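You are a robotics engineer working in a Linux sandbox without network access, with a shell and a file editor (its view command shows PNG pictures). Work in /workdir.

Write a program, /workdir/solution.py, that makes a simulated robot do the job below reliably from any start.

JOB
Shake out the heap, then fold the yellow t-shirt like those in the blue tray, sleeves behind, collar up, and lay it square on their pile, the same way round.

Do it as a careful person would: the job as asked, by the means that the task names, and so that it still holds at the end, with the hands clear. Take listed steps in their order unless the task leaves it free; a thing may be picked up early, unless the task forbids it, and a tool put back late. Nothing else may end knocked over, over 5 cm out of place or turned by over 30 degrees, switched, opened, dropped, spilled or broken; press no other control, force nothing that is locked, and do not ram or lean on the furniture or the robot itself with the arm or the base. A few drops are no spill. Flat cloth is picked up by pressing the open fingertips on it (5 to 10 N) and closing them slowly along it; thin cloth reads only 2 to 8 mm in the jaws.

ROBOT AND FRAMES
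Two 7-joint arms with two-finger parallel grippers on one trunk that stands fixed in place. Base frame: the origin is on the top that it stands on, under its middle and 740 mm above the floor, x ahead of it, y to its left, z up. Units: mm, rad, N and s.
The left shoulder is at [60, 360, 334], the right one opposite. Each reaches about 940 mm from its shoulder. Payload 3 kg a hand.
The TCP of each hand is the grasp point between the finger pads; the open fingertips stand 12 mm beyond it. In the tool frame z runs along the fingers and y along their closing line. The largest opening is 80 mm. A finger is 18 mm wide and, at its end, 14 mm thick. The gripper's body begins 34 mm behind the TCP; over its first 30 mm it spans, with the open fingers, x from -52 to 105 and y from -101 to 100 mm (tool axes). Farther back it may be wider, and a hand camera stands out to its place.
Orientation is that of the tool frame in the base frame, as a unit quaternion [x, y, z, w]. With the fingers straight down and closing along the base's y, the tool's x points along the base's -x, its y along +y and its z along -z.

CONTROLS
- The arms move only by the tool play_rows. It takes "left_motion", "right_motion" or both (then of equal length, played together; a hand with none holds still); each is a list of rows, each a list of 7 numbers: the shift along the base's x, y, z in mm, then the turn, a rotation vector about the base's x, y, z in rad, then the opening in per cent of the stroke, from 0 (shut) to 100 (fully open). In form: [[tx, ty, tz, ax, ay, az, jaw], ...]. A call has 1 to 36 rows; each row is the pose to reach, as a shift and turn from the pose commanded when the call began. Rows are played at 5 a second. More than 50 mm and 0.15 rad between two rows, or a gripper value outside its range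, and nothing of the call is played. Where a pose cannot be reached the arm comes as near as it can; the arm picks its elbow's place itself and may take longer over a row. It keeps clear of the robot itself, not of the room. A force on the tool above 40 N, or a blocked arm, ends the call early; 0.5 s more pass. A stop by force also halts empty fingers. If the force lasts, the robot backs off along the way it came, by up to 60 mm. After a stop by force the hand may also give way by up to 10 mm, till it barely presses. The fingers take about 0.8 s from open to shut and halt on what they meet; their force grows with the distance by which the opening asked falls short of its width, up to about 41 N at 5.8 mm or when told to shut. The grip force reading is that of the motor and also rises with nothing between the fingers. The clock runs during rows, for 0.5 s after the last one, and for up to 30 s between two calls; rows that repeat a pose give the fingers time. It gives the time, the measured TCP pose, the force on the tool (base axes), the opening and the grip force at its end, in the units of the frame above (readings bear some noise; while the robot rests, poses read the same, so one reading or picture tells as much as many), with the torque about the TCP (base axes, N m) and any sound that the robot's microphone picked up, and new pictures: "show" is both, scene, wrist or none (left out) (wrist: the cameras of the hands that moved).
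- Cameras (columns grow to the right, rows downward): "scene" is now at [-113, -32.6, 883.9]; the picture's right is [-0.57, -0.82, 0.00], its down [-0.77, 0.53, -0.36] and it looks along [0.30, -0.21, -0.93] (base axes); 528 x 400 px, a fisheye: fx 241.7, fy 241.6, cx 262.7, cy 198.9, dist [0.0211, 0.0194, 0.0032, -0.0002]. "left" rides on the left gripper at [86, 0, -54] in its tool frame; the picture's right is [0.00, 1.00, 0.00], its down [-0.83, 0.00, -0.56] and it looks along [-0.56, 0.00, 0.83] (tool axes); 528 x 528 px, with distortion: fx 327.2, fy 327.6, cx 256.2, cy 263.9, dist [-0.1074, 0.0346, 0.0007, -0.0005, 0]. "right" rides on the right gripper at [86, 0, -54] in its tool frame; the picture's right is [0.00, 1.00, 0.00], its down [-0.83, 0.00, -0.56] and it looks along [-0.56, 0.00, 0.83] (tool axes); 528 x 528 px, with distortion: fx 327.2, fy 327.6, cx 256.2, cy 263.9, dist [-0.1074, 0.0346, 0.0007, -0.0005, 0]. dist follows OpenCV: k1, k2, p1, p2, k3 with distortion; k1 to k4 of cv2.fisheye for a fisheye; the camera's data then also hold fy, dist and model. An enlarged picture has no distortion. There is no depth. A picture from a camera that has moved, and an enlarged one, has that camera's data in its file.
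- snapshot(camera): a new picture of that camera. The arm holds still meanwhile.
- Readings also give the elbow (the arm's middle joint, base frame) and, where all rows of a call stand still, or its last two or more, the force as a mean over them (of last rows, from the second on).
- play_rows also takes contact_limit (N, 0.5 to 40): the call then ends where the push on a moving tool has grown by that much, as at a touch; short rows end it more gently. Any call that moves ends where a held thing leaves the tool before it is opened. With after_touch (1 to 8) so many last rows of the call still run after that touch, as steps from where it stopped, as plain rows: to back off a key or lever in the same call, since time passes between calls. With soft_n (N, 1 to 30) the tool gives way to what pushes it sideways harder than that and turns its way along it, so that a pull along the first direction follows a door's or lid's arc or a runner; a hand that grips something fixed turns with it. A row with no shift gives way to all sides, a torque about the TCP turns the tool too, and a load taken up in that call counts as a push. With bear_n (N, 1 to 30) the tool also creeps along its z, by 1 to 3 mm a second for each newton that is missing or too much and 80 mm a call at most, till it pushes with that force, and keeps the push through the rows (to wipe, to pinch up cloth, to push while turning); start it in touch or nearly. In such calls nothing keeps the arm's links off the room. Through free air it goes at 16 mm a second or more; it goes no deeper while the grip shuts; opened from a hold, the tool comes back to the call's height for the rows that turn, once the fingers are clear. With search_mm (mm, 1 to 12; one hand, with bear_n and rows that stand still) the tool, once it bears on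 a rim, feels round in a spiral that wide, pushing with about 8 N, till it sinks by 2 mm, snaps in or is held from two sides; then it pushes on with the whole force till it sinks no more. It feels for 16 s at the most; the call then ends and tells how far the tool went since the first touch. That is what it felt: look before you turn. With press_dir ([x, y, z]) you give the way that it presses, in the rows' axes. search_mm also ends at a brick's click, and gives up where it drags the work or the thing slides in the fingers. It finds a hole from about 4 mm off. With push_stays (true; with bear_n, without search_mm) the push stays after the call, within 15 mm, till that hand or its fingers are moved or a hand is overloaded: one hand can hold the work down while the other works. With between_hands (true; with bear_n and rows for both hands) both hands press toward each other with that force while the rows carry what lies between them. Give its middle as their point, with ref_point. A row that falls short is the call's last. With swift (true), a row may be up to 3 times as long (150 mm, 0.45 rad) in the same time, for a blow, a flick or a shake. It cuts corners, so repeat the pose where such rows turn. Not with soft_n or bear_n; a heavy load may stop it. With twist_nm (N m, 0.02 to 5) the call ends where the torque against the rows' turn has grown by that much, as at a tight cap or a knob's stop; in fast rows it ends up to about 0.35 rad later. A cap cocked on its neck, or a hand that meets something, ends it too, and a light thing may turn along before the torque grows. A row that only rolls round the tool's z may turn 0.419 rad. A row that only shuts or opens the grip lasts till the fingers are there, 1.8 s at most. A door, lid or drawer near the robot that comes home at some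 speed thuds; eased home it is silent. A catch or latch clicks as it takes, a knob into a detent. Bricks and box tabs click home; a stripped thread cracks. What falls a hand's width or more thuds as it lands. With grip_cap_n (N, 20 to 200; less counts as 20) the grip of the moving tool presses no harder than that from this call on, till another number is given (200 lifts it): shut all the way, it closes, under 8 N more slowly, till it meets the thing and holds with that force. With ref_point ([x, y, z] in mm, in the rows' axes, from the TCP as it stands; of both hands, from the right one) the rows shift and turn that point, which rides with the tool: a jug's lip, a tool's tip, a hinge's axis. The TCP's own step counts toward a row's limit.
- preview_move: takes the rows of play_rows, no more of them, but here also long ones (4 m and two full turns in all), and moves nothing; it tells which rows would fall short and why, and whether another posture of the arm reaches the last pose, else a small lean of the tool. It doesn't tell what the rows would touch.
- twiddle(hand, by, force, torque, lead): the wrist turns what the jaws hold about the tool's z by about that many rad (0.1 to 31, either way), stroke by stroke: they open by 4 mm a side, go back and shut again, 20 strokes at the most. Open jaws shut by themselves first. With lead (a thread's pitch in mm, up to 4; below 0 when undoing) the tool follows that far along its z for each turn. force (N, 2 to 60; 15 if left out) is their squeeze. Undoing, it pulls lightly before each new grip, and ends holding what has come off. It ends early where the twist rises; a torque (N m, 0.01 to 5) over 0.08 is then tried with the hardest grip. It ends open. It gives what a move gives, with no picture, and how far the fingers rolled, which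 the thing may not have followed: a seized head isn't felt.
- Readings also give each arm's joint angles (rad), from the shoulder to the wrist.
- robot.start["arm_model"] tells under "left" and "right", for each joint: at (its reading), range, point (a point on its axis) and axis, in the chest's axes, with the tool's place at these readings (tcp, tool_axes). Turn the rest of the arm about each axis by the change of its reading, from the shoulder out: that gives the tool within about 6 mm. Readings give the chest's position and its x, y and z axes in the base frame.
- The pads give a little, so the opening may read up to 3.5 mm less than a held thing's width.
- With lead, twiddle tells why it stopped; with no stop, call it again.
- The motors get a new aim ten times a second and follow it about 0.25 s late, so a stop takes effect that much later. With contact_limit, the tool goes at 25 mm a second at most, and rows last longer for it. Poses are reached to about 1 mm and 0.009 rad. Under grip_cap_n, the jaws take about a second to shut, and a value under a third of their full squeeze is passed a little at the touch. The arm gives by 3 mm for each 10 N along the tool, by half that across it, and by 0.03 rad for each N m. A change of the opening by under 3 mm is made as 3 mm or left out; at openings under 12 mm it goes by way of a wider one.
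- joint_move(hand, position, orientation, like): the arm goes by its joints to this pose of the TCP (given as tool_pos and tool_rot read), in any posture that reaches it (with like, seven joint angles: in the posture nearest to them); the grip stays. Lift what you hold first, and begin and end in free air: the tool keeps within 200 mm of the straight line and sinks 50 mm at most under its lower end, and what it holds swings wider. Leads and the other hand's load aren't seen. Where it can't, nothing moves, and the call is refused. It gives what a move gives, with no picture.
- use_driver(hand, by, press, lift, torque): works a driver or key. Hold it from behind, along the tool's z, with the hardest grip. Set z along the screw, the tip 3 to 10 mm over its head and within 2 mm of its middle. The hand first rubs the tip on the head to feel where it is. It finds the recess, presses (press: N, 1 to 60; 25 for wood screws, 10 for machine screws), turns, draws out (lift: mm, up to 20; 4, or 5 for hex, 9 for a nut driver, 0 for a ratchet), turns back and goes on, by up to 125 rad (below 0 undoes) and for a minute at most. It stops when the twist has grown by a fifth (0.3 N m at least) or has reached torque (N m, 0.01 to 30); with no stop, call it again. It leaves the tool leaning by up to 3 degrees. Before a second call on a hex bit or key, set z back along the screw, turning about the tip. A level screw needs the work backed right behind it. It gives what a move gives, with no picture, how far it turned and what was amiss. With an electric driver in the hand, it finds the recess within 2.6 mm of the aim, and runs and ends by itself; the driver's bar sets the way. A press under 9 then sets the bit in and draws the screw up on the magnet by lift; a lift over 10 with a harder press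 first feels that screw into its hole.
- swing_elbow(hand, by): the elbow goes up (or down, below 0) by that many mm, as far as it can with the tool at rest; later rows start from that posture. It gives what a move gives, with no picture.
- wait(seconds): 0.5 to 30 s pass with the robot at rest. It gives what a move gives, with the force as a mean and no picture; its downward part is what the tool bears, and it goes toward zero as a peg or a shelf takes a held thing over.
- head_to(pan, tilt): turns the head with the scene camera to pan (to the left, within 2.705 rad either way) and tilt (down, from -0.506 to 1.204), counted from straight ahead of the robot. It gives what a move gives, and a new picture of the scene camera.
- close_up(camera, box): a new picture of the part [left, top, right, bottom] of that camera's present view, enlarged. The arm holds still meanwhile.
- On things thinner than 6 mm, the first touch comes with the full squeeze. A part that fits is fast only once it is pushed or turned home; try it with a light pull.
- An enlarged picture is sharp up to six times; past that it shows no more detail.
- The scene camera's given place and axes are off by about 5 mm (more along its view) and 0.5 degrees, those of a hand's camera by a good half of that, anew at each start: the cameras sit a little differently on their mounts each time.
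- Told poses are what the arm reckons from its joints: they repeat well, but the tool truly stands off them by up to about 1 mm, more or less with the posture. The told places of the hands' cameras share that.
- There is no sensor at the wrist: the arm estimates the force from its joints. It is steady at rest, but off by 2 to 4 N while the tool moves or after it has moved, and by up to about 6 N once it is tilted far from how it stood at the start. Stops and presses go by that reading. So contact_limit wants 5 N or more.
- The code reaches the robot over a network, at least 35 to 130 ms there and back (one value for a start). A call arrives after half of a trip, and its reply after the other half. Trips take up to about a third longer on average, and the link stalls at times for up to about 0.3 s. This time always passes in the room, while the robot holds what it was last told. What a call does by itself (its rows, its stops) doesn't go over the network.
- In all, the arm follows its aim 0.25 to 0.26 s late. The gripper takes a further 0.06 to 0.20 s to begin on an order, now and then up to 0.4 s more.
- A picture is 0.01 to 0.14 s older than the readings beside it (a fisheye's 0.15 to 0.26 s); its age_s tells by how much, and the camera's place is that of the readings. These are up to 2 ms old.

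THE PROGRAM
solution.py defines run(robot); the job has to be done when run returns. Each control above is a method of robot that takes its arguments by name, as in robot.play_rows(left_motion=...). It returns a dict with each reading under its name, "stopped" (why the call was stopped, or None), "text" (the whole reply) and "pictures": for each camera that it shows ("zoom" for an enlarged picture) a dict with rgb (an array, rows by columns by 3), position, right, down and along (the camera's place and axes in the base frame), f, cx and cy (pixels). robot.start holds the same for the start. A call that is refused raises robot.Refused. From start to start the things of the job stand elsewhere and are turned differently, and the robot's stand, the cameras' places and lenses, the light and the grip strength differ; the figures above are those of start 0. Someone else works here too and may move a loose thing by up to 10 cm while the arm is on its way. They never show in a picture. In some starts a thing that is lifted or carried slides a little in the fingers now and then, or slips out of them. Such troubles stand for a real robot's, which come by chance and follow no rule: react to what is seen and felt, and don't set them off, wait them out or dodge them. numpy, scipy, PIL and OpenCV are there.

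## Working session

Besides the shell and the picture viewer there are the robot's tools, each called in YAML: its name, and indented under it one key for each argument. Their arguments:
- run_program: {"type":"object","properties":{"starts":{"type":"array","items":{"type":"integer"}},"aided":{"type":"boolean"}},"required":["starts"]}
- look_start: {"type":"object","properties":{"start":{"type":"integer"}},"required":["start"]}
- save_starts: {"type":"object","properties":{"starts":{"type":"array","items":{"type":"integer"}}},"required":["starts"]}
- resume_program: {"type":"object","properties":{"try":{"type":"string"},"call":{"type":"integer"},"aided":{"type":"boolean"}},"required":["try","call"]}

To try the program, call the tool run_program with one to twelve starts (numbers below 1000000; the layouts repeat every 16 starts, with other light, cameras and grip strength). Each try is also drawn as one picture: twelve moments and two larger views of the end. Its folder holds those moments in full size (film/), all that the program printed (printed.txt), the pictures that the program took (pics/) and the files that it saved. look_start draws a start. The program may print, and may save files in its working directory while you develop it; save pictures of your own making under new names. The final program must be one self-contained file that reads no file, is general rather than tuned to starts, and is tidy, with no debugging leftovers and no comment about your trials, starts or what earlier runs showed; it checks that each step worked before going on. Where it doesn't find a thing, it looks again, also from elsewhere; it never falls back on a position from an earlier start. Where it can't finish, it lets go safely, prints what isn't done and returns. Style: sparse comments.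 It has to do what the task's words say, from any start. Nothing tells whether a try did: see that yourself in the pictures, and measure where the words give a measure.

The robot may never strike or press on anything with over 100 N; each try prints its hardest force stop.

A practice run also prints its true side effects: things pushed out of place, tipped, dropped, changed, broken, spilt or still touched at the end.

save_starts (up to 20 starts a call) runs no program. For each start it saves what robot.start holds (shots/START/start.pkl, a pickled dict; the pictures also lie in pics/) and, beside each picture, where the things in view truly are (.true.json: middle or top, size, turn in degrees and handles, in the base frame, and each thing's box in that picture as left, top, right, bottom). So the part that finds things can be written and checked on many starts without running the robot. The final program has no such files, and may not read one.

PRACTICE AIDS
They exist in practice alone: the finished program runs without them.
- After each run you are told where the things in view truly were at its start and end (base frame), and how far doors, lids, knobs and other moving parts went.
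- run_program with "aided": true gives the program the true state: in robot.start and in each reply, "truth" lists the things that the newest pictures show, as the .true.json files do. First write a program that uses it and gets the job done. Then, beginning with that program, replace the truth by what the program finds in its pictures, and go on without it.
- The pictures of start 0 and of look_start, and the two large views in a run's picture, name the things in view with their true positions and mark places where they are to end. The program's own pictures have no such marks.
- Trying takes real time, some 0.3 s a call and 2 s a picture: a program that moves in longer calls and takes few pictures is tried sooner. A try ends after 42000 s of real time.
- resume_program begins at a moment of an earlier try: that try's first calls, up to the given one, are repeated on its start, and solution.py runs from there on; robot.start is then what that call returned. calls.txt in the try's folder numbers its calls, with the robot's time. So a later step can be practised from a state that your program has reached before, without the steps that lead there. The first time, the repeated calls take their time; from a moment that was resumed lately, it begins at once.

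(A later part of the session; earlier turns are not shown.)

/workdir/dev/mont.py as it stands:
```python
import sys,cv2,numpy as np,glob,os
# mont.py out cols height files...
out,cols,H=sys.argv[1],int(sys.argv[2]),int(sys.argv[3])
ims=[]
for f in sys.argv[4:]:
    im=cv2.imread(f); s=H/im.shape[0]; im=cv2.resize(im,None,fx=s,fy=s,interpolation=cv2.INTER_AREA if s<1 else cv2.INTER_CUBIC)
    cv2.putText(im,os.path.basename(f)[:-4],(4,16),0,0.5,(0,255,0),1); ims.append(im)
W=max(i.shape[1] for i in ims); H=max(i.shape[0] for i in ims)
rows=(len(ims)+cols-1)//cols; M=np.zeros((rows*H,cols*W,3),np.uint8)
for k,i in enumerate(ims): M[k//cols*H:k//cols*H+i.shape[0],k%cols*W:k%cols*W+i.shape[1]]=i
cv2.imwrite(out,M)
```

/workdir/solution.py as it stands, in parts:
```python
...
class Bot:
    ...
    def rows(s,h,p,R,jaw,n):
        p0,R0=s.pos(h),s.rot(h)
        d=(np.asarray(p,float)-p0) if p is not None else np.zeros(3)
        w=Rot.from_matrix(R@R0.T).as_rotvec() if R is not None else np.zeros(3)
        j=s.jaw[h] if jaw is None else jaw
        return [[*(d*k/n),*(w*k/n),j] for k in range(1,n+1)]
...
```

View /workdir/view/m.png

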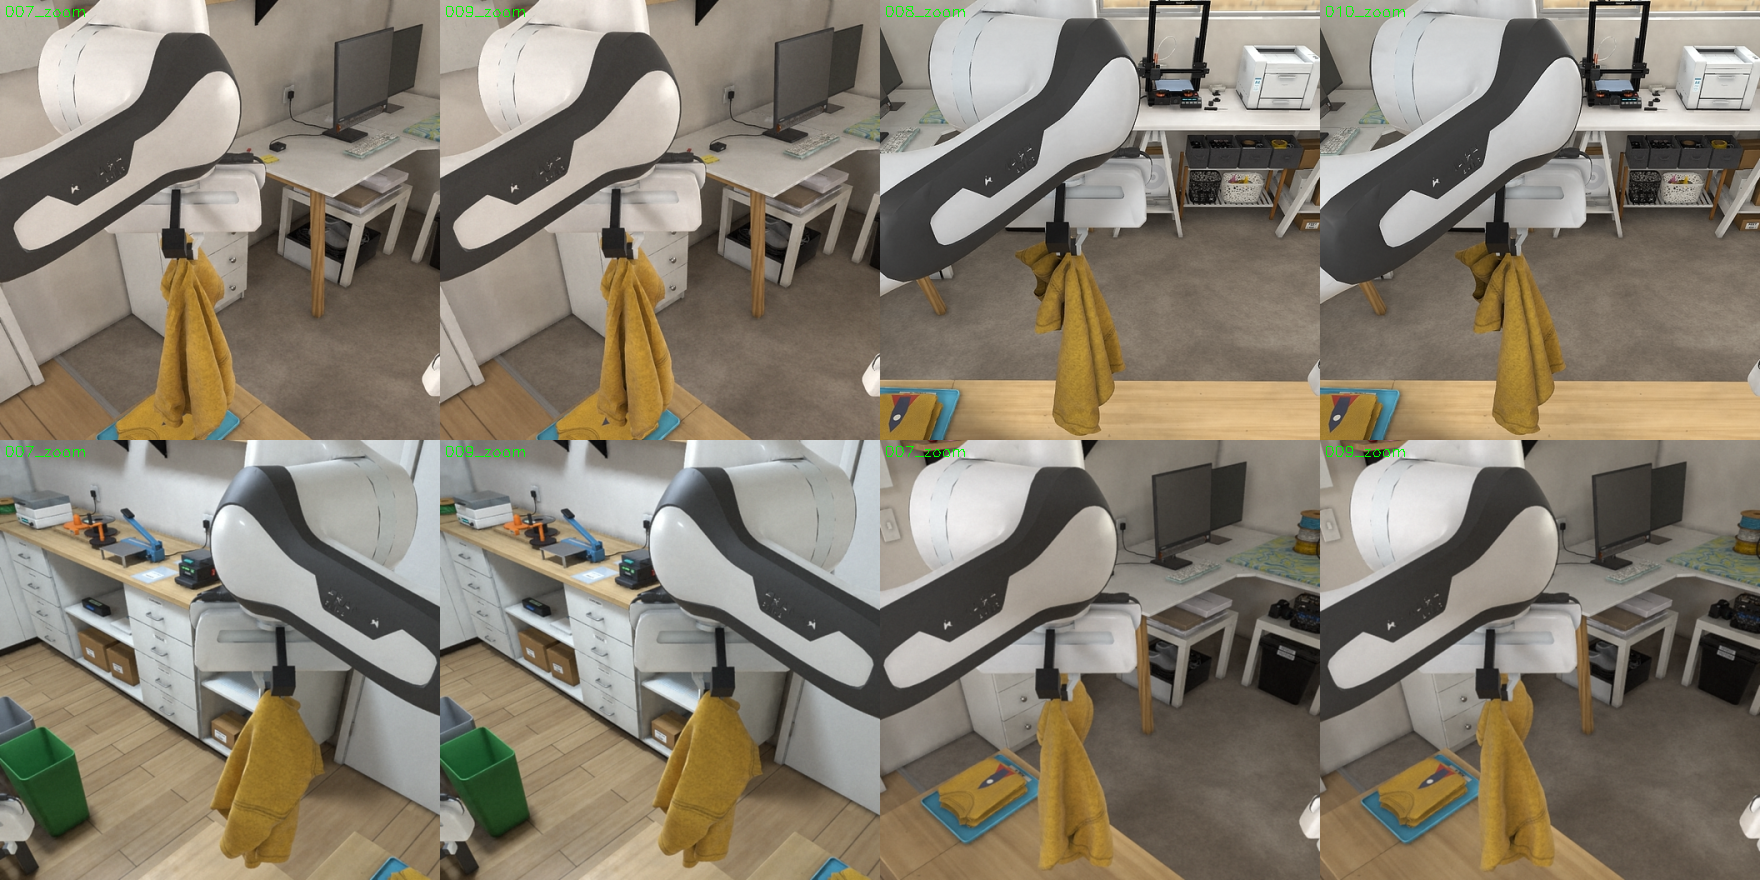

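```bash
cd /workdir; df -h . | tail -1; cat > dev/base1.py <<'EOF'
import numpy as np, cv2, pickle, time
from scipy.spatial.transform import Rotation as Rot
DOWN=np.diag([-1.,1,-1]); HANDS=('left','right'); BASE={'left':np.array([60.,360]),'right':np.array([60.,-360])}
def Rz(a): return Rot.from_euler('z',a,degrees=True).as_matrix()
def Ry(a): return Rot.from_euler('y',a,degrees=True).as_matrix()
def Rx(a): return Rot.from_euler('x',a,degrees=True).as_matrix()
def ori(yaw=0,pitch=0,roll=0): return Rz(yaw)@Ry(pitch)@Rx(roll)@DOWN
def V(*a): return np.hstack(a).astype(float)
def unit(v): return v/np.linalg.norm(v)
def ang(v): return np.degrees(np.arctan2(v[1],v[0]))
LOG=open('log.txt','w')
def log(*a): print(*a,file=LOG,flush=True)
class Bot:
    def __init__(s,robot):
        s.r=robot; s.last=robot.start; s.jaw={h:(100. if s.last[h+'_finger_gap']>60 else 0.) for h in HANDS}; s.t0=time.time(); s.n=0; s.k=0; s.truth=None; s.note(robot.start)
    def note(s,r):
        for t in r.get('truth') or []:
            if t['name']=='yellow t-shirt': s.truth=t
    def pos(s,h): return np.array(s.last[h+'_tool_pos'],float)
    def rot(s,h): return Rot.from_quat(s.last[h+'_tool_rot']).as_matrix()
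    def call(s,name,**k):
        r=getattr(s.r,name)(**k); s.n+=1; s.note(r)
        if 'left_tool_pos' in r: s.last=r
        if r.get('stopped'): log('STOP',name,r['stopped'])
        return r
    def go(s,step=48,hold=0,**kw):
        """each hand: list of waypoints (pos,R,jaw); None keeps. A 4th entry is the least number of rows."""
        T={h:kw.pop(h) for h in HANDS if h in kw}
        T={h:([t] if isinstance(t,tuple) else t) for h,t in T.items()}
        cur={h:(s.pos(h),s.rot(h),s.jaw[h]) for h in T}; out={h:[] for h in T}
        for i in range(max(len(t) for t in T.values())):
            n=1; seg={}
            for h,t in T.items():
                w=(list(t[i])+[None]*3)[:4] if i<len(t) else [None]*4
                p0,R0,j0=cur[h]
                p=p0 if w[0] is None else np.array(w[0],float); R=R0 if w[1] is None else w[1]; j=j0 if w[2] is None else w[2]
                rv=Rot.from_matrix(R@R0.T).as_rotvec(); seg[h]=(p0,p,R0,rv,j0,j); cur[h]=(p,R,j)
                n=max(n,w[3] or 1,int(np.ceil(np.linalg.norm(p-p0)/step)),int(np.ceil(np.linalg.norm(rv)/(0.135*max(1,step/48)))))
            for h,(p0,p,R0,rv,j0,j) in seg.items():
                out[h]+=[(p0+(p-p0)*k/n,Rot.from_rotvec(rv*k/n).as_matrix()@R0,j0+(j-j0)*k/n) for k in range(1,n+1)]
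        for h in T: out[h]+=[out[h][-1]]*hold
        N=len(out[h])
        if step>48: kw['swift']=True
        for a in range(0,N,36):
            A={}
            for h in T:
                p0,R0=s.pos(h),s.rot(h)
                A[h+'_motion']=[[float(v) for v in (*(p-p0),*Rot.from_matrix(R@R0.T).as_rotvec(),j)] for p,R,j in out[h][a:a+36]]
                s.jaw[h]=A[h+'_motion'][-1][6]
            r=s.call('play_rows',**A,**kw)
            if r.get('stopped'): break
        s.say()
        return r
    def say(s,tag=''):
        L=s.last
        log(s.n,tag,'t=%.1f real=%.0f'%(L['clock'],time.time()-s.t0),*[f"{h[0]}: {np.round(L[h+'_tool_pos']).astype(int).tolist()} F{L[h+'_ft_force']} gap {L[h+'_finger_gap']}" for h in HANDS])
    def cam_pose(s,target,dist,yaw,pitch):
        R=ori(yaw,pitch); al=R@np.array([-0.56,0,0.83])
        c=np.asarray(target,float)-al*dist
        return c-R@np.array([86,0,-54.]),R
    def shot(s,tag,cam,box=None):
        r=s.call('snapshot',camera=cam) if box is None else s.call('close_up',camera=cam,box=box)
        p=r['pictures'][cam if box is None else 'zoom']; s.k+=1
        cv2.imwrite(f'v{s.k:02d}_{tag}.png',p['rgb'][:,:,::-1])
        pickle.dump({'cam':{k:v for k,v in p.items() if k!='rgb'},'truth':s.truth,'last':{k:v for k,v in s.last.items() if k not in('pictures','text')}},open(f'v{s.k:02d}_{tag}.pkl','wb'))
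        t=s.truth or {}
        log('shot',s.k,tag,t.get('own_corners'),t.get('neck'),t.get('lies_open'),t.get('top_z'))
        return p
    def corners(s): return np.array(s.truth['own_corners'])
    def yaw_for(s,h,p,yaw):
        az=ang(np.asarray(p)[:2]-BASE[h]); mid=az+(-25 if h=='left' else 25)
        return mid+(yaw-mid+90)%180-90
EOF
cat dev/base1.py > solution.py; cat >> solution.py <<'EOF'
def run(robot):
    try: main(robot)
    except Exception:
        import traceback; log(traceback.format_exc()); print('EXC')
def main(robot):
    b=Bot(robot); c=np.array(b.truth['centre'])
    var={364:(50,11,0,22),348:(50,15,7,22),322:(75,10,0,25),377:(35,12,0,28)}[int(c[0])]
    OPEN,ZC,BEAR,INSET=var; log(var)
    def pinch(T):
        # T: hand -> (xy, yaw of tool x)
        R={h:ori(b.yaw_for(h,p,y)) for h,(p,y) in T.items()}
        b.go(**{h:[(V(p,110),R[h],OPEN),(V(p,30),None,None),(V(p,ZC),None,None,2)] for h,(p,y) in T.items()})
        if BEAR:
            b.go(**{h:[(None,None,None,3),(None,None,0,6)] for h in T},bear_n=BEAR)
        else: b.go(**{h:[(None,None,0,5)] for h in T})
        for h in T: b.shot('pinched',h)
    Z=[130,40,400,310]
    b.go(left=[([c[0],c[1],130],ori(0),60),([c[0],c[1],62],),(None,None,0)],right=[([400,-380,300],ori(30))])
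    b.go(left=[([c[0],c[1],300],),([430,-60,520],ori(-30))],step=90)
    b.call('head_to',pan=0.,tilt=0.95)
    b.shot('hang1','scene',Z)
    L=520-b.corners()[:,2].min()
    b.go(left=[([430,-60,L+15],),([430,60,L-60],),([430,220,L-170],)],right=b.cam_pose([430,-30,0],400,70,10))
    b.shot('tip1','right'); b.shot('tip1s','scene',Z)
    C=b.corners(); i=np.argmin(C[:,1]+C[:,2]); d=unit(b.pos('left')[:2]-C[i,:2])
    pinch({'right':(C[i,:2]+d*INSET,ang(d))})
    b.go(right=[(b.pos('right')+[0,0,120],),([430,-60,400],),([430,60,680],ori(45))],left=[(None,None,100),([430,380,350],),([400,420,300],ori(-30))],step=70)
    b.shot('hang2','scene',[130,0,400,270])
    C=b.corners(); L=680-C[:,2].min(); i=np.argmin(C[:,2]); D=np.linalg.norm(C[i]-b.pos('right')); log('len',L,D)
    b.go(right=[([430,100,L+15],),([430,-30,L-70],),([430,-200,L-220],)],left=b.cam_pose([430,60,0],400,-70,10))
    b.shot('tip2','left'); b.shot('tip2s','scene',Z)
    C=b.corners(); d=unit(b.pos('right')[:2]-C[i,:2])
    pinch({'left':(C[i,:2]+d*INSET,ang(d))})
    w=(D-INSET-10)/2
    b.go(left=[(b.pos('left')+[0,0,150],),([520,w,450],ori(-90))],right=[(None,),([520,-w,450],ori(90))])
    b.shot('diag','scene',Z)
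    b.go(left=[([520,w+15,450],)],right=[([520,-w-15,450],)],contact_limit=5)
    b.shot('diag2','scene',Z)
    yl,yr=b.pos('left')[1],b.pos('right')[1]
    C=b.corners(); H=450-C[:,2].min()
    P=[(610,H+15),(520,H-50),(250,30)]
    b.go(left=[([x,yl,z],) for x,z in P],right=[([x,yr,z],) for x,z in P])
    b.go(left=[(None,None,60),([250,yl,150],),([300,420,330],ori(-30))],right=[(None,None,60),([250,yr,150],),b.cam_pose([420,0,0],620,60,15)])
    b.shot('laid','right'); b.shot('laids','scene',Z)
    C=b.corners(); span=np.linalg.norm(C[2]-C[3]); log('span',span,'hem',np.linalg.norm(C[0]-C[1]))
EOF
```

```text
/dev/vda        252G  1.5G   80G   2% /
```

run_program:
  starts: [10,13,7,14]
  aided: true

```text
start 10: the program ran to its end; ended at 45 s after 26 calls; force stops 0; side effects: shirt is still touched; picture: runs/005_start10/film.png
truly, at the start (base frame, mm): yellow t-shirt middle [364.0, 270.0, 31.0], its own corners (two of the hem, then the upper outer ends) [[325.0, 289.0, 2.0], [385.0, 294.0, 1.0], [441.0, 322.0, 1.0], [327.0, 223.0, 1.0]], the middle of its top edge [422.0, 267.0, 22.0], 20% lying open; folded yellow t-shirt middle [509.0, 543.0, 35.0], turned 93.0 degrees; folded yellow t-shirt middle [497.0, 537.0, 14.0], turned 91.0 degrees; shirt tray middle [512.0, 538.0, 6.0], turned 92.0 degrees
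truly, at the end (base frame, mm): yellow t-shirt middle [369.0, 323.0, 19.0], its own corners (two of the hem, then the upper outer ends) [[419.0, 315.0, 5.0], [379.0, 329.0, 15.0], [389.0, 354.0, 9.0], [473.0, 223.0, 1.0]], the middle of its top edge [445.0, 353.0, 5.0], 28% lying open

start 13: the program ran to its end; ended at 47 s after 26 calls; force stops 0; side effects: none; picture: runs/005_start13/film.png
truly, at the start (base frame, mm): yellow t-shirt middle [348.0, 249.0, 31.0], its own corners (two of the hem, then the upper outer ends) [[314.0, 275.0, 2.0], [373.0, 268.0, 1.0], [433.0, 285.0, 1.0], [302.0, 210.0, 1.0]], the middle of its top edge [405.0, 236.0, 22.0], 20% lying open; folded yellow t-shirt middle [525.0, 535.0, 35.0], turned 89.0 degrees; folded yellow t-shirt middle [515.0, 533.0, 14.0], turned 87.0 degrees; shirt tray middle [528.0, 531.0, 6.0], turned 88.0 degrees
truly, at the end (base frame, mm): yellow t-shirt middle [385.0, 319.0, 21.0], its own corners (two of the hem, then the upper outer ends) [[511.0, 355.0, 4.0], [418.0, 354.0, 28.0], [349.0, 404.0, 13.0], [545.0, 255.0, 1.0]], the middle of its top edge [442.0, 352.0, 28.0], 29% lying open; folded yellow t-shirt middle [515.0, 533.0, 14.0], turned 87.0 degrees; folded yellow t-shirt middle [525.0, 535.0, 35.0], turned 89.0 degrees; shirt tray middle [528.0, 531.0, 6.0], turned 88.0 degrees

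start 7: the program ran to its end; ended at 45 s after 26 calls; force stops 1, the hardest at 43 N; side effects: none; picture: runs/005_start7/film.png
truly, at the start (base frame, mm): yellow t-shirt middle [322.0, 470.0, 31.0], its own corners (two of the hem, then the upper outer ends) [[293.0, 503.0, 2.0], [350.0, 484.0, 1.0], [413.0, 488.0, 1.0], [269.0, 442.0, 1.0]], the middle of its top edge [375.0, 446.0, 22.0], 20% lying open; folded yellow t-shirt middle [489.0, 753.0, 35.0], turned 91.0 degrees; folded yellow t-shirt middle [479.0, 749.0, 14.0], turned 88.0 degrees; shirt tray middle [492.0, 748.0, 6.0], turned 90.0 degrees
truly, at the end (base frame, mm): yellow t-shirt middle [388.0, 361.0, 22.0], its own corners (two of the hem, then the upper outer ends) [[537.0, 329.0, 2.0], [521.0, 400.0, 22.0], [340.0, 424.0, 1.0], [496.0, 309.0, 22.0]], the middle of its top edge [319.0, 376.0, 26.0], 26% lying open; folded yellow t-shirt middle [479.0, 749.0, 14.0], turned 88.0 degrees; folded yellow t-shirt middle [489.0, 753.0, 35.0], turned 91.0 degrees; shirt tray middle [492.0, 748.0, 6.0], turned 90.0 degrees

start 14: the program ran to its end; ended at 60 s after 26 calls; force stops 0; side effects: none; picture: runs/005_start14/film.png
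truly, at the start (base frame, mm): yellow t-shirt middle [377.0, 376.0, 31.0], its own corners (two of the hem, then the upper outer ends) [[348.0, 409.0, 2.0], [405.0, 390.0, 1.0], [468.0, 394.0, 1.0], [324.0, 348.0, 1.0]], the middle of its top edge [429.0, 352.0, 22.0], 20% lying open; folded yellow t-shirt middle [421.0, 648.0, 35.0], turned 93.0 degrees; folded yellow t-shirt middle [410.0, 643.0, 14.0], turned 90.0 degrees; shirt tray middle [424.0, 644.0, 6.0], turned 91.0 degrees
truly, at the end (base frame, mm): yellow t-shirt middle [454.0, -64.0, 24.0], its own corners (two of the hem, then the upper outer ends) [[384.0, -44.0, 2.0], [456.0, -43.0, 2.0], [486.0, -68.0, 1.0], [421.0, -149.0, 1.0]], the middle of its top edge [546.0, -105.0, 5.0], 20% lying open; folded yellow t-shirt middle [410.0, 643.0, 14.0], turned 90.0 degrees; folded yellow t-shirt middle [421.0, 648.0, 35.0], turned 93.0 degrees; shirt tray middle [424.0, 644.0, 6.0], turned 91.0 degrees
```

```bash
cd /workdir; ls runs runs/005_start10; cat runs/005_start10/log.txt
```

```text
runs:
002_start1
003_start10
004_start0
004_start13
004_start3
004_start6
005_start10
005_start13
005_start14
005_start7

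runs/005_start10:
calls.txt
film
film.png
log.txt
pics
printed.txt
solution.py
v01_hang1.pkl
v01_hang1.png
v02_tip1.pkl
v02_tip1.png
v03_tip1s.pkl
v03_tip1s.png
v04_pinched.pkl
v04_pinched.png
v05_hang2.pkl
v05_hang2.png
v06_tip2.pkl
v06_tip2.png
v07_tip2s.pkl
v07_tip2s.png
v08_pinched.pkl
v08_pinched.png
v09_diag.pkl
v09_diag.png
v10_diag2.pkl
v10_diag2.png
v11_laid.pkl
v11_laid.png
v12_laids.pkl
v12_laids.png
(50, 11, 0, 22)
1  t=8.6 real=585 l: [364, 270, 62] F[0.4, 1.6, 2.4] gap 3.7 r: [400, -379, 300] F[-0.5, 1.4, 1.2] gap 80.0
2  t=11.4 real=728 l: [429, -60, 521] F[-1.3, 0.2, 0.3] gap 3.7 r: [400, -379, 300] F[-1.4, 1.2, 0.8] gap 80.0
shot 1 hang1 [[429.0, -60.0, 136.0], [459.0, -29.0, 198.0], [436.0, -20.0, 361.0], [488.0, -120.0, 236.0]] [490.0, -7.0, 458.0] 0.11 526.0
5  t=14.4 real=875 l: [430, -60, 439] F[-1.0, -0.3, 1.1] gap 3.7 r: [400, -217, 298] F[0.0, -0.3, 0.1] gap 80.0
shot 2 tip1 [[427.0, -72.0, 55.0], [456.0, -41.0, 115.0], [434.0, -22.0, 279.0], [485.0, -132.0, 157.0]] [490.0, -10.0, 375.0] 0.12 445.0
shot 3 tip1s [[431.0, -71.0, 55.0], [459.0, -39.0, 115.0], [433.0, -22.0, 279.0], [486.0, -129.0, 156.0]] [489.0, -9.0, 376.0] 0.12 445.0
8  t=16.1 real=924 l: [430, -60, 439] F[-1.1, -0.3, 1.1] gap 3.7 r: [400, -217, 297] F[-0.5, -0.4, 0.5] gap 73.0
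9  t=18.1 real=969 l: [430, -60, 439] F[-1.0, -0.2, 1.2] gap 3.7 r: [400, -217, 297] F[-0.9, 0.0, 0.7] gap 0.0
shot 4 pinched [[433.0, -69.0, 55.0], [460.0, -38.0, 116.0], [434.0, -21.0, 279.0], [487.0, -130.0, 156.0]] [489.0, -9.0, 375.0] 0.12 445.0
11  t=22.2 real=1101 l: [400, 420, 300] F[0.1, 0.5, 2.2] gap 79.3 r: [430, 57, 672] F[0.2, -0.9, -0.6] gap 0.0
shot 5 hang2 [[419.0, -65.0, 1.0], [457.0, -36.0, 2.0], [409.0, 13.0, 2.0], [486.0, -142.0, 1.0]] [517.0, -10.0, 1.0] 0.21 103.0
len 679.0 682.2456815546728
13  t=23.4 real=1107 l: [400, 373, 300] F[0.0, 0.8, 0.5] gap 79.3 r: [430, 57, 672] F[-0.1, -0.3, -0.5] gap 0.0
shot 6 tip2 [[419.0, -65.0, 1.0], [457.0, -36.0, 2.0], [409.0, 13.0, 2.0], [486.0, -142.0, 1.0]] [517.0, -10.0, 1.0] 0.21 103.0
shot 7 tip2s [[419.0, -65.0, 1.0], [457.0, -36.0, 2.0], [409.0, 13.0, 2.0], [486.0, -142.0, 1.0]] [517.0, -10.0, 1.0] 0.21 103.0
16  t=27.2 real=1194 l: [422, -45, 25] F[-4.1, 4.5, 31.2] gap 40.0 r: [429, 57, 672] F[0.5, 0.3, -1.2] gap 0.0
17  t=29.0 real=1364 l: [426, -46, 24] F[4.8, 1.8, 28.5] gap 5.8 r: [429, 57, 672] F[0.5, 1.0, -0.8] gap 0.0
shot 8 pinched [[418.0, -67.0, 1.0], [453.0, -37.0, 1.0], [407.0, 14.0, 3.0], [486.0, -142.0, 1.0]] [519.0, -8.0, 1.0] 0.22 68.0
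19  t=33.2 real=1567 l: [515, 329, 437] F[0.2, 0.7, 0.9] gap 5.4 r: [520, -326, 449] F[-0.5, 0.4, -0.3] gap 0.0
shot 9 diag [[500.0, 297.0, 258.0], [501.0, 318.0, 292.0], [466.0, 335.0, 237.0], [532.0, 209.0, 204.0]] [527.0, 338.0, 238.0] 0.17 459.0
21  t=34.7 real=1631 l: [520, 340, 450] F[-0.8, 0.8, 0.1] gap 5.4 r: [520, -340, 450] F[1.0, 1.9, -0.6] gap 0.0
shot 10 diag2 [[507.0, 314.0, 270.0], [508.0, 333.0, 304.0], [473.0, 358.0, 249.0], [529.0, 255.0, 208.0]] [544.0, 361.0, 251.0] 0.16 472.0
23  t=43.2 real=1787 l: [263, 340, 38] F[0.3, -0.3, 1.2] gap 5.4 r: [264, -340, 38] F[0.2, -0.6, 0.3] gap 0.0
24  t=44.6 real=1817 l: [262, 340, 38] F[-0.4, -0.2, 1.0] gap 48.2 r: [264, -340, 39] F[0.9, 0.4, -1.2] gap 48.4
shot 11 laid [[419.0, 315.0, 5.0], [379.0, 329.0, 15.0], [389.0, 354.0, 9.0], [473.0, 223.0, 1.0]] [445.0, 353.0, 5.0] 0.28 64.0
shot 12 laids [[419.0, 315.0, 5.0], [379.0, 329.0, 15.0], [389.0, 354.0, 9.0], [473.0, 223.0, 1.0]] [445.0, 353.0, 5.0] 0.28 64.0
span 155.82361823549087 hem 43.54308211415448
```

```bash
cd /workdir; cat runs/005_start14/log.txt | cut -c1-190; grep STOP runs/005_start*/log.txt; python3 dev/mont.py view/m.png 4 400 runs/005_start10/v*.png
```

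```text
(35, 12, 0, 28)
1  t=5.4 real=406 l: [377, 376, 62] F[0.2, 0.7, -0.3] gap 3.2 r: [400, -380, 300] F[0.4, 0.4, -0.3] gap 80.1
2  t=7.9 real=550 l: [430, -59, 520] F[-0.1, -0.6, -2.5] gap 3.2 r: [400, -380, 300] F[-1.2, 0.3, 0.1] gap 80.1
shot 1 hang1 [[399.0, -56.0, 141.0], [452.0, -60.0, 196.0], [461.0, -96.0, 383.0], [422.0, -142.0, 230.0]] [504.0, -53.0, 445.0] 0.13 526.0
5  t=11.4 real=727 l: [430, -59, 436] F[-1.8, 0.3, -0.9] gap 3.2 r: [400, -217, 299] F[-1.2, -0.6, -0.8] gap 80.1
shot 2 tip1 [[399.0, -45.0, 56.0], [455.0, -44.0, 112.0], [462.0, -92.0, 298.0], [426.0, -132.0, 143.0]] [504.0, -51.0, 362.0] 0.12 441.0
shot 3 tip1s [[400.0, -46.0, 56.0], [456.0, -44.0, 113.0], [462.0, -91.0, 298.0], [426.0, -132.0, 143.0]] [505.0, -52.0, 362.0] 0.12 441.0
8  t=12.8 real=836 l: [430, -60, 436] F[-1.9, 0.4, -1.1] gap 3.2 r: [400, -217, 299] F[-1.2, -0.2, -0.8] gap 75.0
9  t=15.1 real=926 l: [430, -60, 436] F[-2.0, 0.5, -1.1] gap 3.2 r: [400, -217, 299] F[-1.2, -0.3, -0.7] gap 0.0
shot 4 pinched [[396.0, -49.0, 55.0], [453.0, -46.0, 112.0], [462.0, -91.0, 298.0], [426.0, -133.0, 143.0]] [504.0, -51.0, 362.0] 0.13 441.0
11  t=19.1 real=1020 l: [400, 420, 300] F[-0.2, 0.6, -1.2] gap 79.7 r: [430, 57, 672] F[-1.2, 0.7, 0.6] gap 0.0
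shot 5 hang2 [[384.0, -44.0, 2.0], [457.0, -44.0, 2.0], [482.0, -66.0, 1.0], [424.0, -145.0, 1.0]] [539.0, -101.0, 7.0] 0.19 102.0
len 679.0 683.7719356627618
13  t=20.4 real=1029 l: [400, 374, 299] F[-0.9, 1.2, -0.3] gap 79.7 r: [430, 56, 671] F[-1.2, -0.2, 0.1] gap 0.0
shot 6 tip2 [[384.0, -44.0, 2.0], [457.0, -44.0, 2.0], [482.0, -66.0, 1.0], [424.0, -145.0, 1.0]] [539.0, -101.0, 7.0] 0.19 102.0
shot 7 tip2s [[384.0, -44.0, 2.0], [457.0, -44.0, 2.0], [482.0, -66.0, 1.0], [424.0, -145.0, 1.0]] [539.0, -101.0, 7.0] 0.19 102.0
16  t=23.9 real=1114 l: [472, -43, 24] F[-5.1, 6.4, 29.6] gap 27.9 r: [430, 56, 671] F[-0.2, 1.0, -0.4] gap 0.0
17  t=30.5 real=1538 l: [472, -44, 23] F[-5.1, 0.7, 23.2] gap 5.8 r: [430, 56, 671] F[-0.3, 1.0, -0.4] gap 0.0
shot 8 pinched [[384.0, -44.0, 2.0], [457.0, -44.0, 0.0], [486.0, -69.0, 1.0], [421.0, -149.0, 1.0]] [546.0, -104.0, 6.0] 0.2 67.0
STOP play_rows stopped in row 4 (left hand): the held thing left the tool; the commanded pose is now the measured one
19  t=31.8 real=1592 l: [471, -40, 132] F[-1.0, 0.2, -0.1] gap 0.0 r: [430, 56, 671] F[-0.6, 0.3, 0.5] gap 0.0
shot 9 diag [[384.0, -44.0, 2.0], [456.0, -43.0, 2.0], [486.0, -68.0, 1.0], [421.0, -149.0, 1.0]] [546.0, -105.0, 5.0] 0.2 77.0
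21  t=52.2 real=1652 l: [520, 338, 450] F[0.2, 0.3, 0.7] gap 0.0 r: [520, -338, 449] F[-0.3, 1.6, 0.1] gap 0.0
shot 10 diag2 [[384.0, -44.0, 2.0], [456.0, -43.0, 2.0], [486.0, -68.0, 1.0], [421.0, -149.0, 1.0]] [546.0, -105.0, 5.0] 0.2 77.0
23  t=58.2 real=1671 l: [323, 338, 129] F[-0.4, 1.1, -0.4] gap 0.0 r: [322, -338, 130] F[-1.5, 0.8, 0.0] gap 0.0
24  t=59.8 real=1675 l: [323, 338, 129] F[-0.4, 1.2, -0.4] gap 48.3 r: [323, -338, 130] F[-1.4, 0.9, -0.1] gap 48.5
shot 11 laid [[384.0, -44.0, 2.0], [456.0, -43.0, 2.0], [486.0, -68.0, 1.0], [421.0, -149.0, 1.0]] [546.0, -105.0, 5.0] 0.2 77.0
shot 12 laids [[384.0, -44.0, 2.0], [456.0, -43.0, 2.0], [486.0, -68.0, 1.0], [421.0, -149.0, 1.0]] [546.0, -105.0, 5.0] 0.2 77.0
span 103.85566907973777 hem 72.00694410957877
runs/005_start14/log.txt:STOP play_rows stopped in row 4 (left hand): the held thing left the tool; the commanded pose is now the measured one
runs/005_start7/log.txt:STOP play_rows stopped in row 18 (left hand): the force on the tool passed its limit at 43 N (the readings are from after the stop); the commanded pose is now the measured one
```

View /workdir/view/m.png

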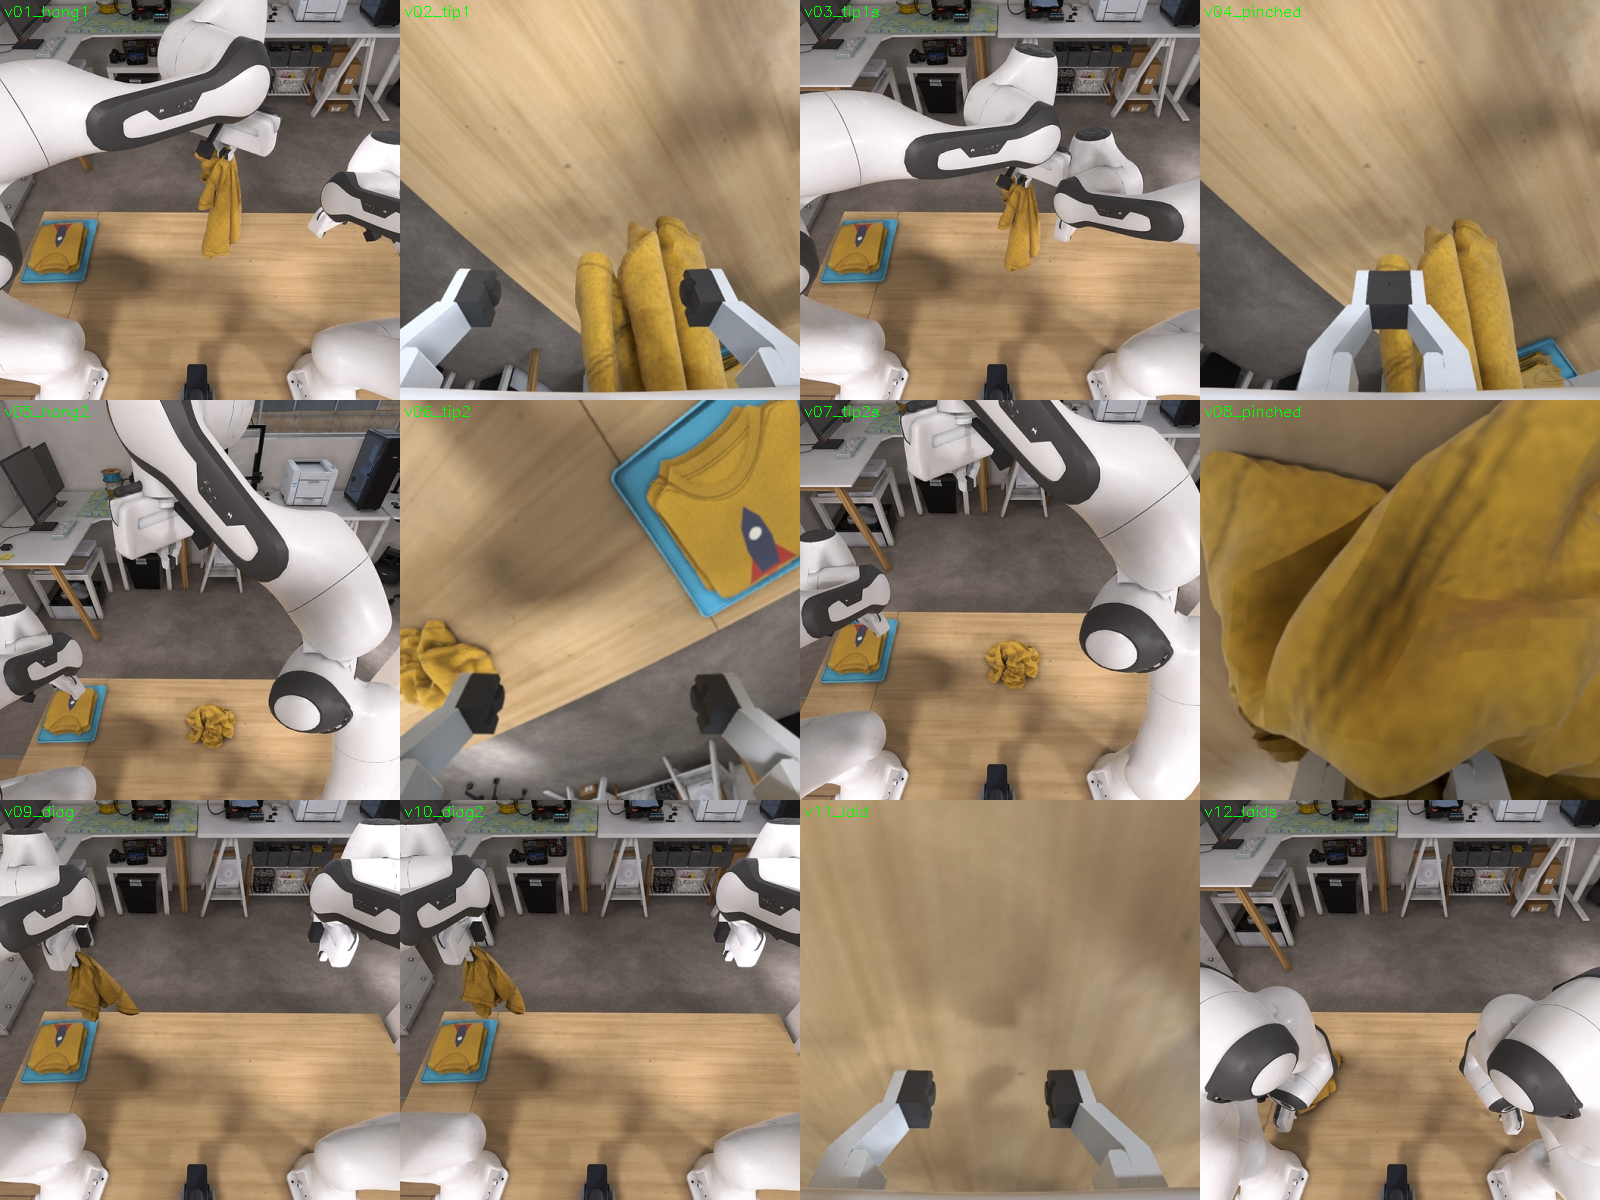

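```bash
cd /workdir; python3 - <<'EOF'
s=open('dev/base1.py').read()
s=s.replace("""        if r.get('stopped'): log('STOP',name,r['stopped'])
""","""        extra=[l for l in r.get('text','').split('\\n') if l and not l.startswith(('left_','right_','clock','chest','head pan','left joints','right joints','pictures','truth'))]
        if extra: log('  TEXT',name,' | '.join(extra)[:600])
        if r.get('stopped'): log('STOP',name,r['stopped'])
""")
open('dev/base1.py','w').write(s)
EOF
cat dev/base1.py > solution.py; cat >> solution.py <<'EOF'
import os
def run(robot):
    try: main(robot)
    except Exception:
        import traceback; log(traceback.format_exc()); print('EXC')
def main(robot):
    b=Bot(robot); log(os.getcwd())
    def prev(tag,**T):
        A={}
        for h,(p,R) in T.items():
            A[h+'_motion']=[[float(v) for v in (*(np.array(p)-b.pos(h)),*Rot.from_matrix(R@b.rot(h).T).as_rotvec(),100)]]
        log(tag); r=b.call('preview_move',**A); return r
    b.go(left=([430,300,250],ori(-30)),right=([430,-300,250],ori(30)))
    r=prev('keys',left=([430,100,250],ori(-30))); log({k:v for k,v in r.items() if k not in('pictures',)})
    for ya in (90,45,0):
        b.go(left=([450,200,200],ori(-ya)),right=([450,-200,200],ori(ya)))
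        log('closing in',ya); b.go(left=([450,20,200],),right=([450,-20,200],),step=20)
    b.go(left=([450,200,200],ori(-90)),right=([450,-200,200],ori(90)))
    b.go(left=([450,160,200],ori(-90,-20)),right=([450,-160,200],ori(90,-20)))
    log('closing in tilted'); b.go(left=([450,10,200],),right=([450,-10,200],),step=20)
    b.go(left=([450,300,250],ori(0)),right=([400,-360,200],ori(0)))
    for ya,pi in ((0,0),(90,0),(0,20),(150,0)):
        b.go(right=[([400,-360,100],ori(ya/2,pi)),([400,-360,30],ori(ya,pi))]); log('inward',ya,pi)
        b.go(right=([180,-360,30],),step=20); log(b.last['right_joint angles'])
        b.go(right=([400,-360,100],))
    b.go(right=([400,-200,100],ori(40)));b.go(right=([400,0,30],ori(45)))
    log('to post'); b.go(right=([100,0,30],ori(80)),step=20); log(b.last['right_joint angles'])
    b.go(right=([400,-100,200],ori(40)))
    b.go(right=([300,0,400],ori(50)))
    log('to post high'); b.go(right=([60,0,400],ori(80)),step=20); log(b.last['right_joint angles'])
    b.go(right=([450,-200,300],ori(20)))
    for pi in (0,-20,-40):
        b.go(right=([700,-360,70],ori(0,pi))); log('outward',pi)
        b.go(right=([1050,-360,70],),step=20); log(b.last['right_joint angles'])
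    for x,pi in ((400,0),(600,0),(600,-30),(700,-30)):
        b.go(right=([x,-360,450],ori(0,pi))); log('upward',x,pi)
        b.go(right=([x,-360,900],),step=25); log(b.last['right_joint angles'])
    b.go(right=([450,-300,400],ori(0)))
    log('swift x'); b.go(right=[([650,-300,400],),([450,-300,400],)],step=100)
    log('swift z'); b.go(right=[([450,-300,500],),([450,-300,400],),([450,-300,500],),([450,-300,400],)],step=100)
    log('swift y'); b.go(right=[([450,-200,400],),([450,-300,400],),([450,-200,400],),([450,-300,400],)],step=100)
    log('plain x'); b.go(right=[([640,-300,400],),([450,-300,400],)])
    log('jaw'); b.go(right=[(None,None,0)])
    log('jaw'); b.go(right=[(None,None,50)])
    log('jaw5'); b.go(right=[(None,None,0,5)])
    log('jaw+move'); b.go(right=[(b.pos('right')+[0,0,1],None,50)])
EOF
```

```text
(no output)
```

run_program:
  starts: [7]

```text
start 7: the program ran to its end; ended at 129 s after 54 calls; force stops 3, the hardest at 57 N; side effects: none; picture: runs/006_start7/film.png
truly, at the start (base frame, mm): yellow t-shirt middle [322.0, 470.0, 31.0], its own corners (two of the hem, then the upper outer ends) [[293.0, 503.0, 2.0], [350.0, 484.0, 1.0], [413.0, 488.0, 1.0], [269.0, 442.0, 1.0]], the middle of its top edge [375.0, 446.0, 22.0], 20% lying open; folded yellow t-shirt middle [489.0, 753.0, 35.0], turned 91.0 degrees; folded yellow t-shirt middle [479.0, 749.0, 14.0], turned 88.0 degrees; shirt tray middle [492.0, 748.0, 6.0], turned 90.0 degrees
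truly, at the end (base frame, mm): yellow t-shirt middle [322.0, 470.0, 31.0], its own corners (two of the hem, then the upper outer ends) [[293.0, 503.0, 2.0], [350.0, 484.0, 1.0], [413.0, 488.0, 1.0], [269.0, 442.0, 1.0]], the middle of its top edge [375.0, 446.0, 22.0], 20% lying open
```

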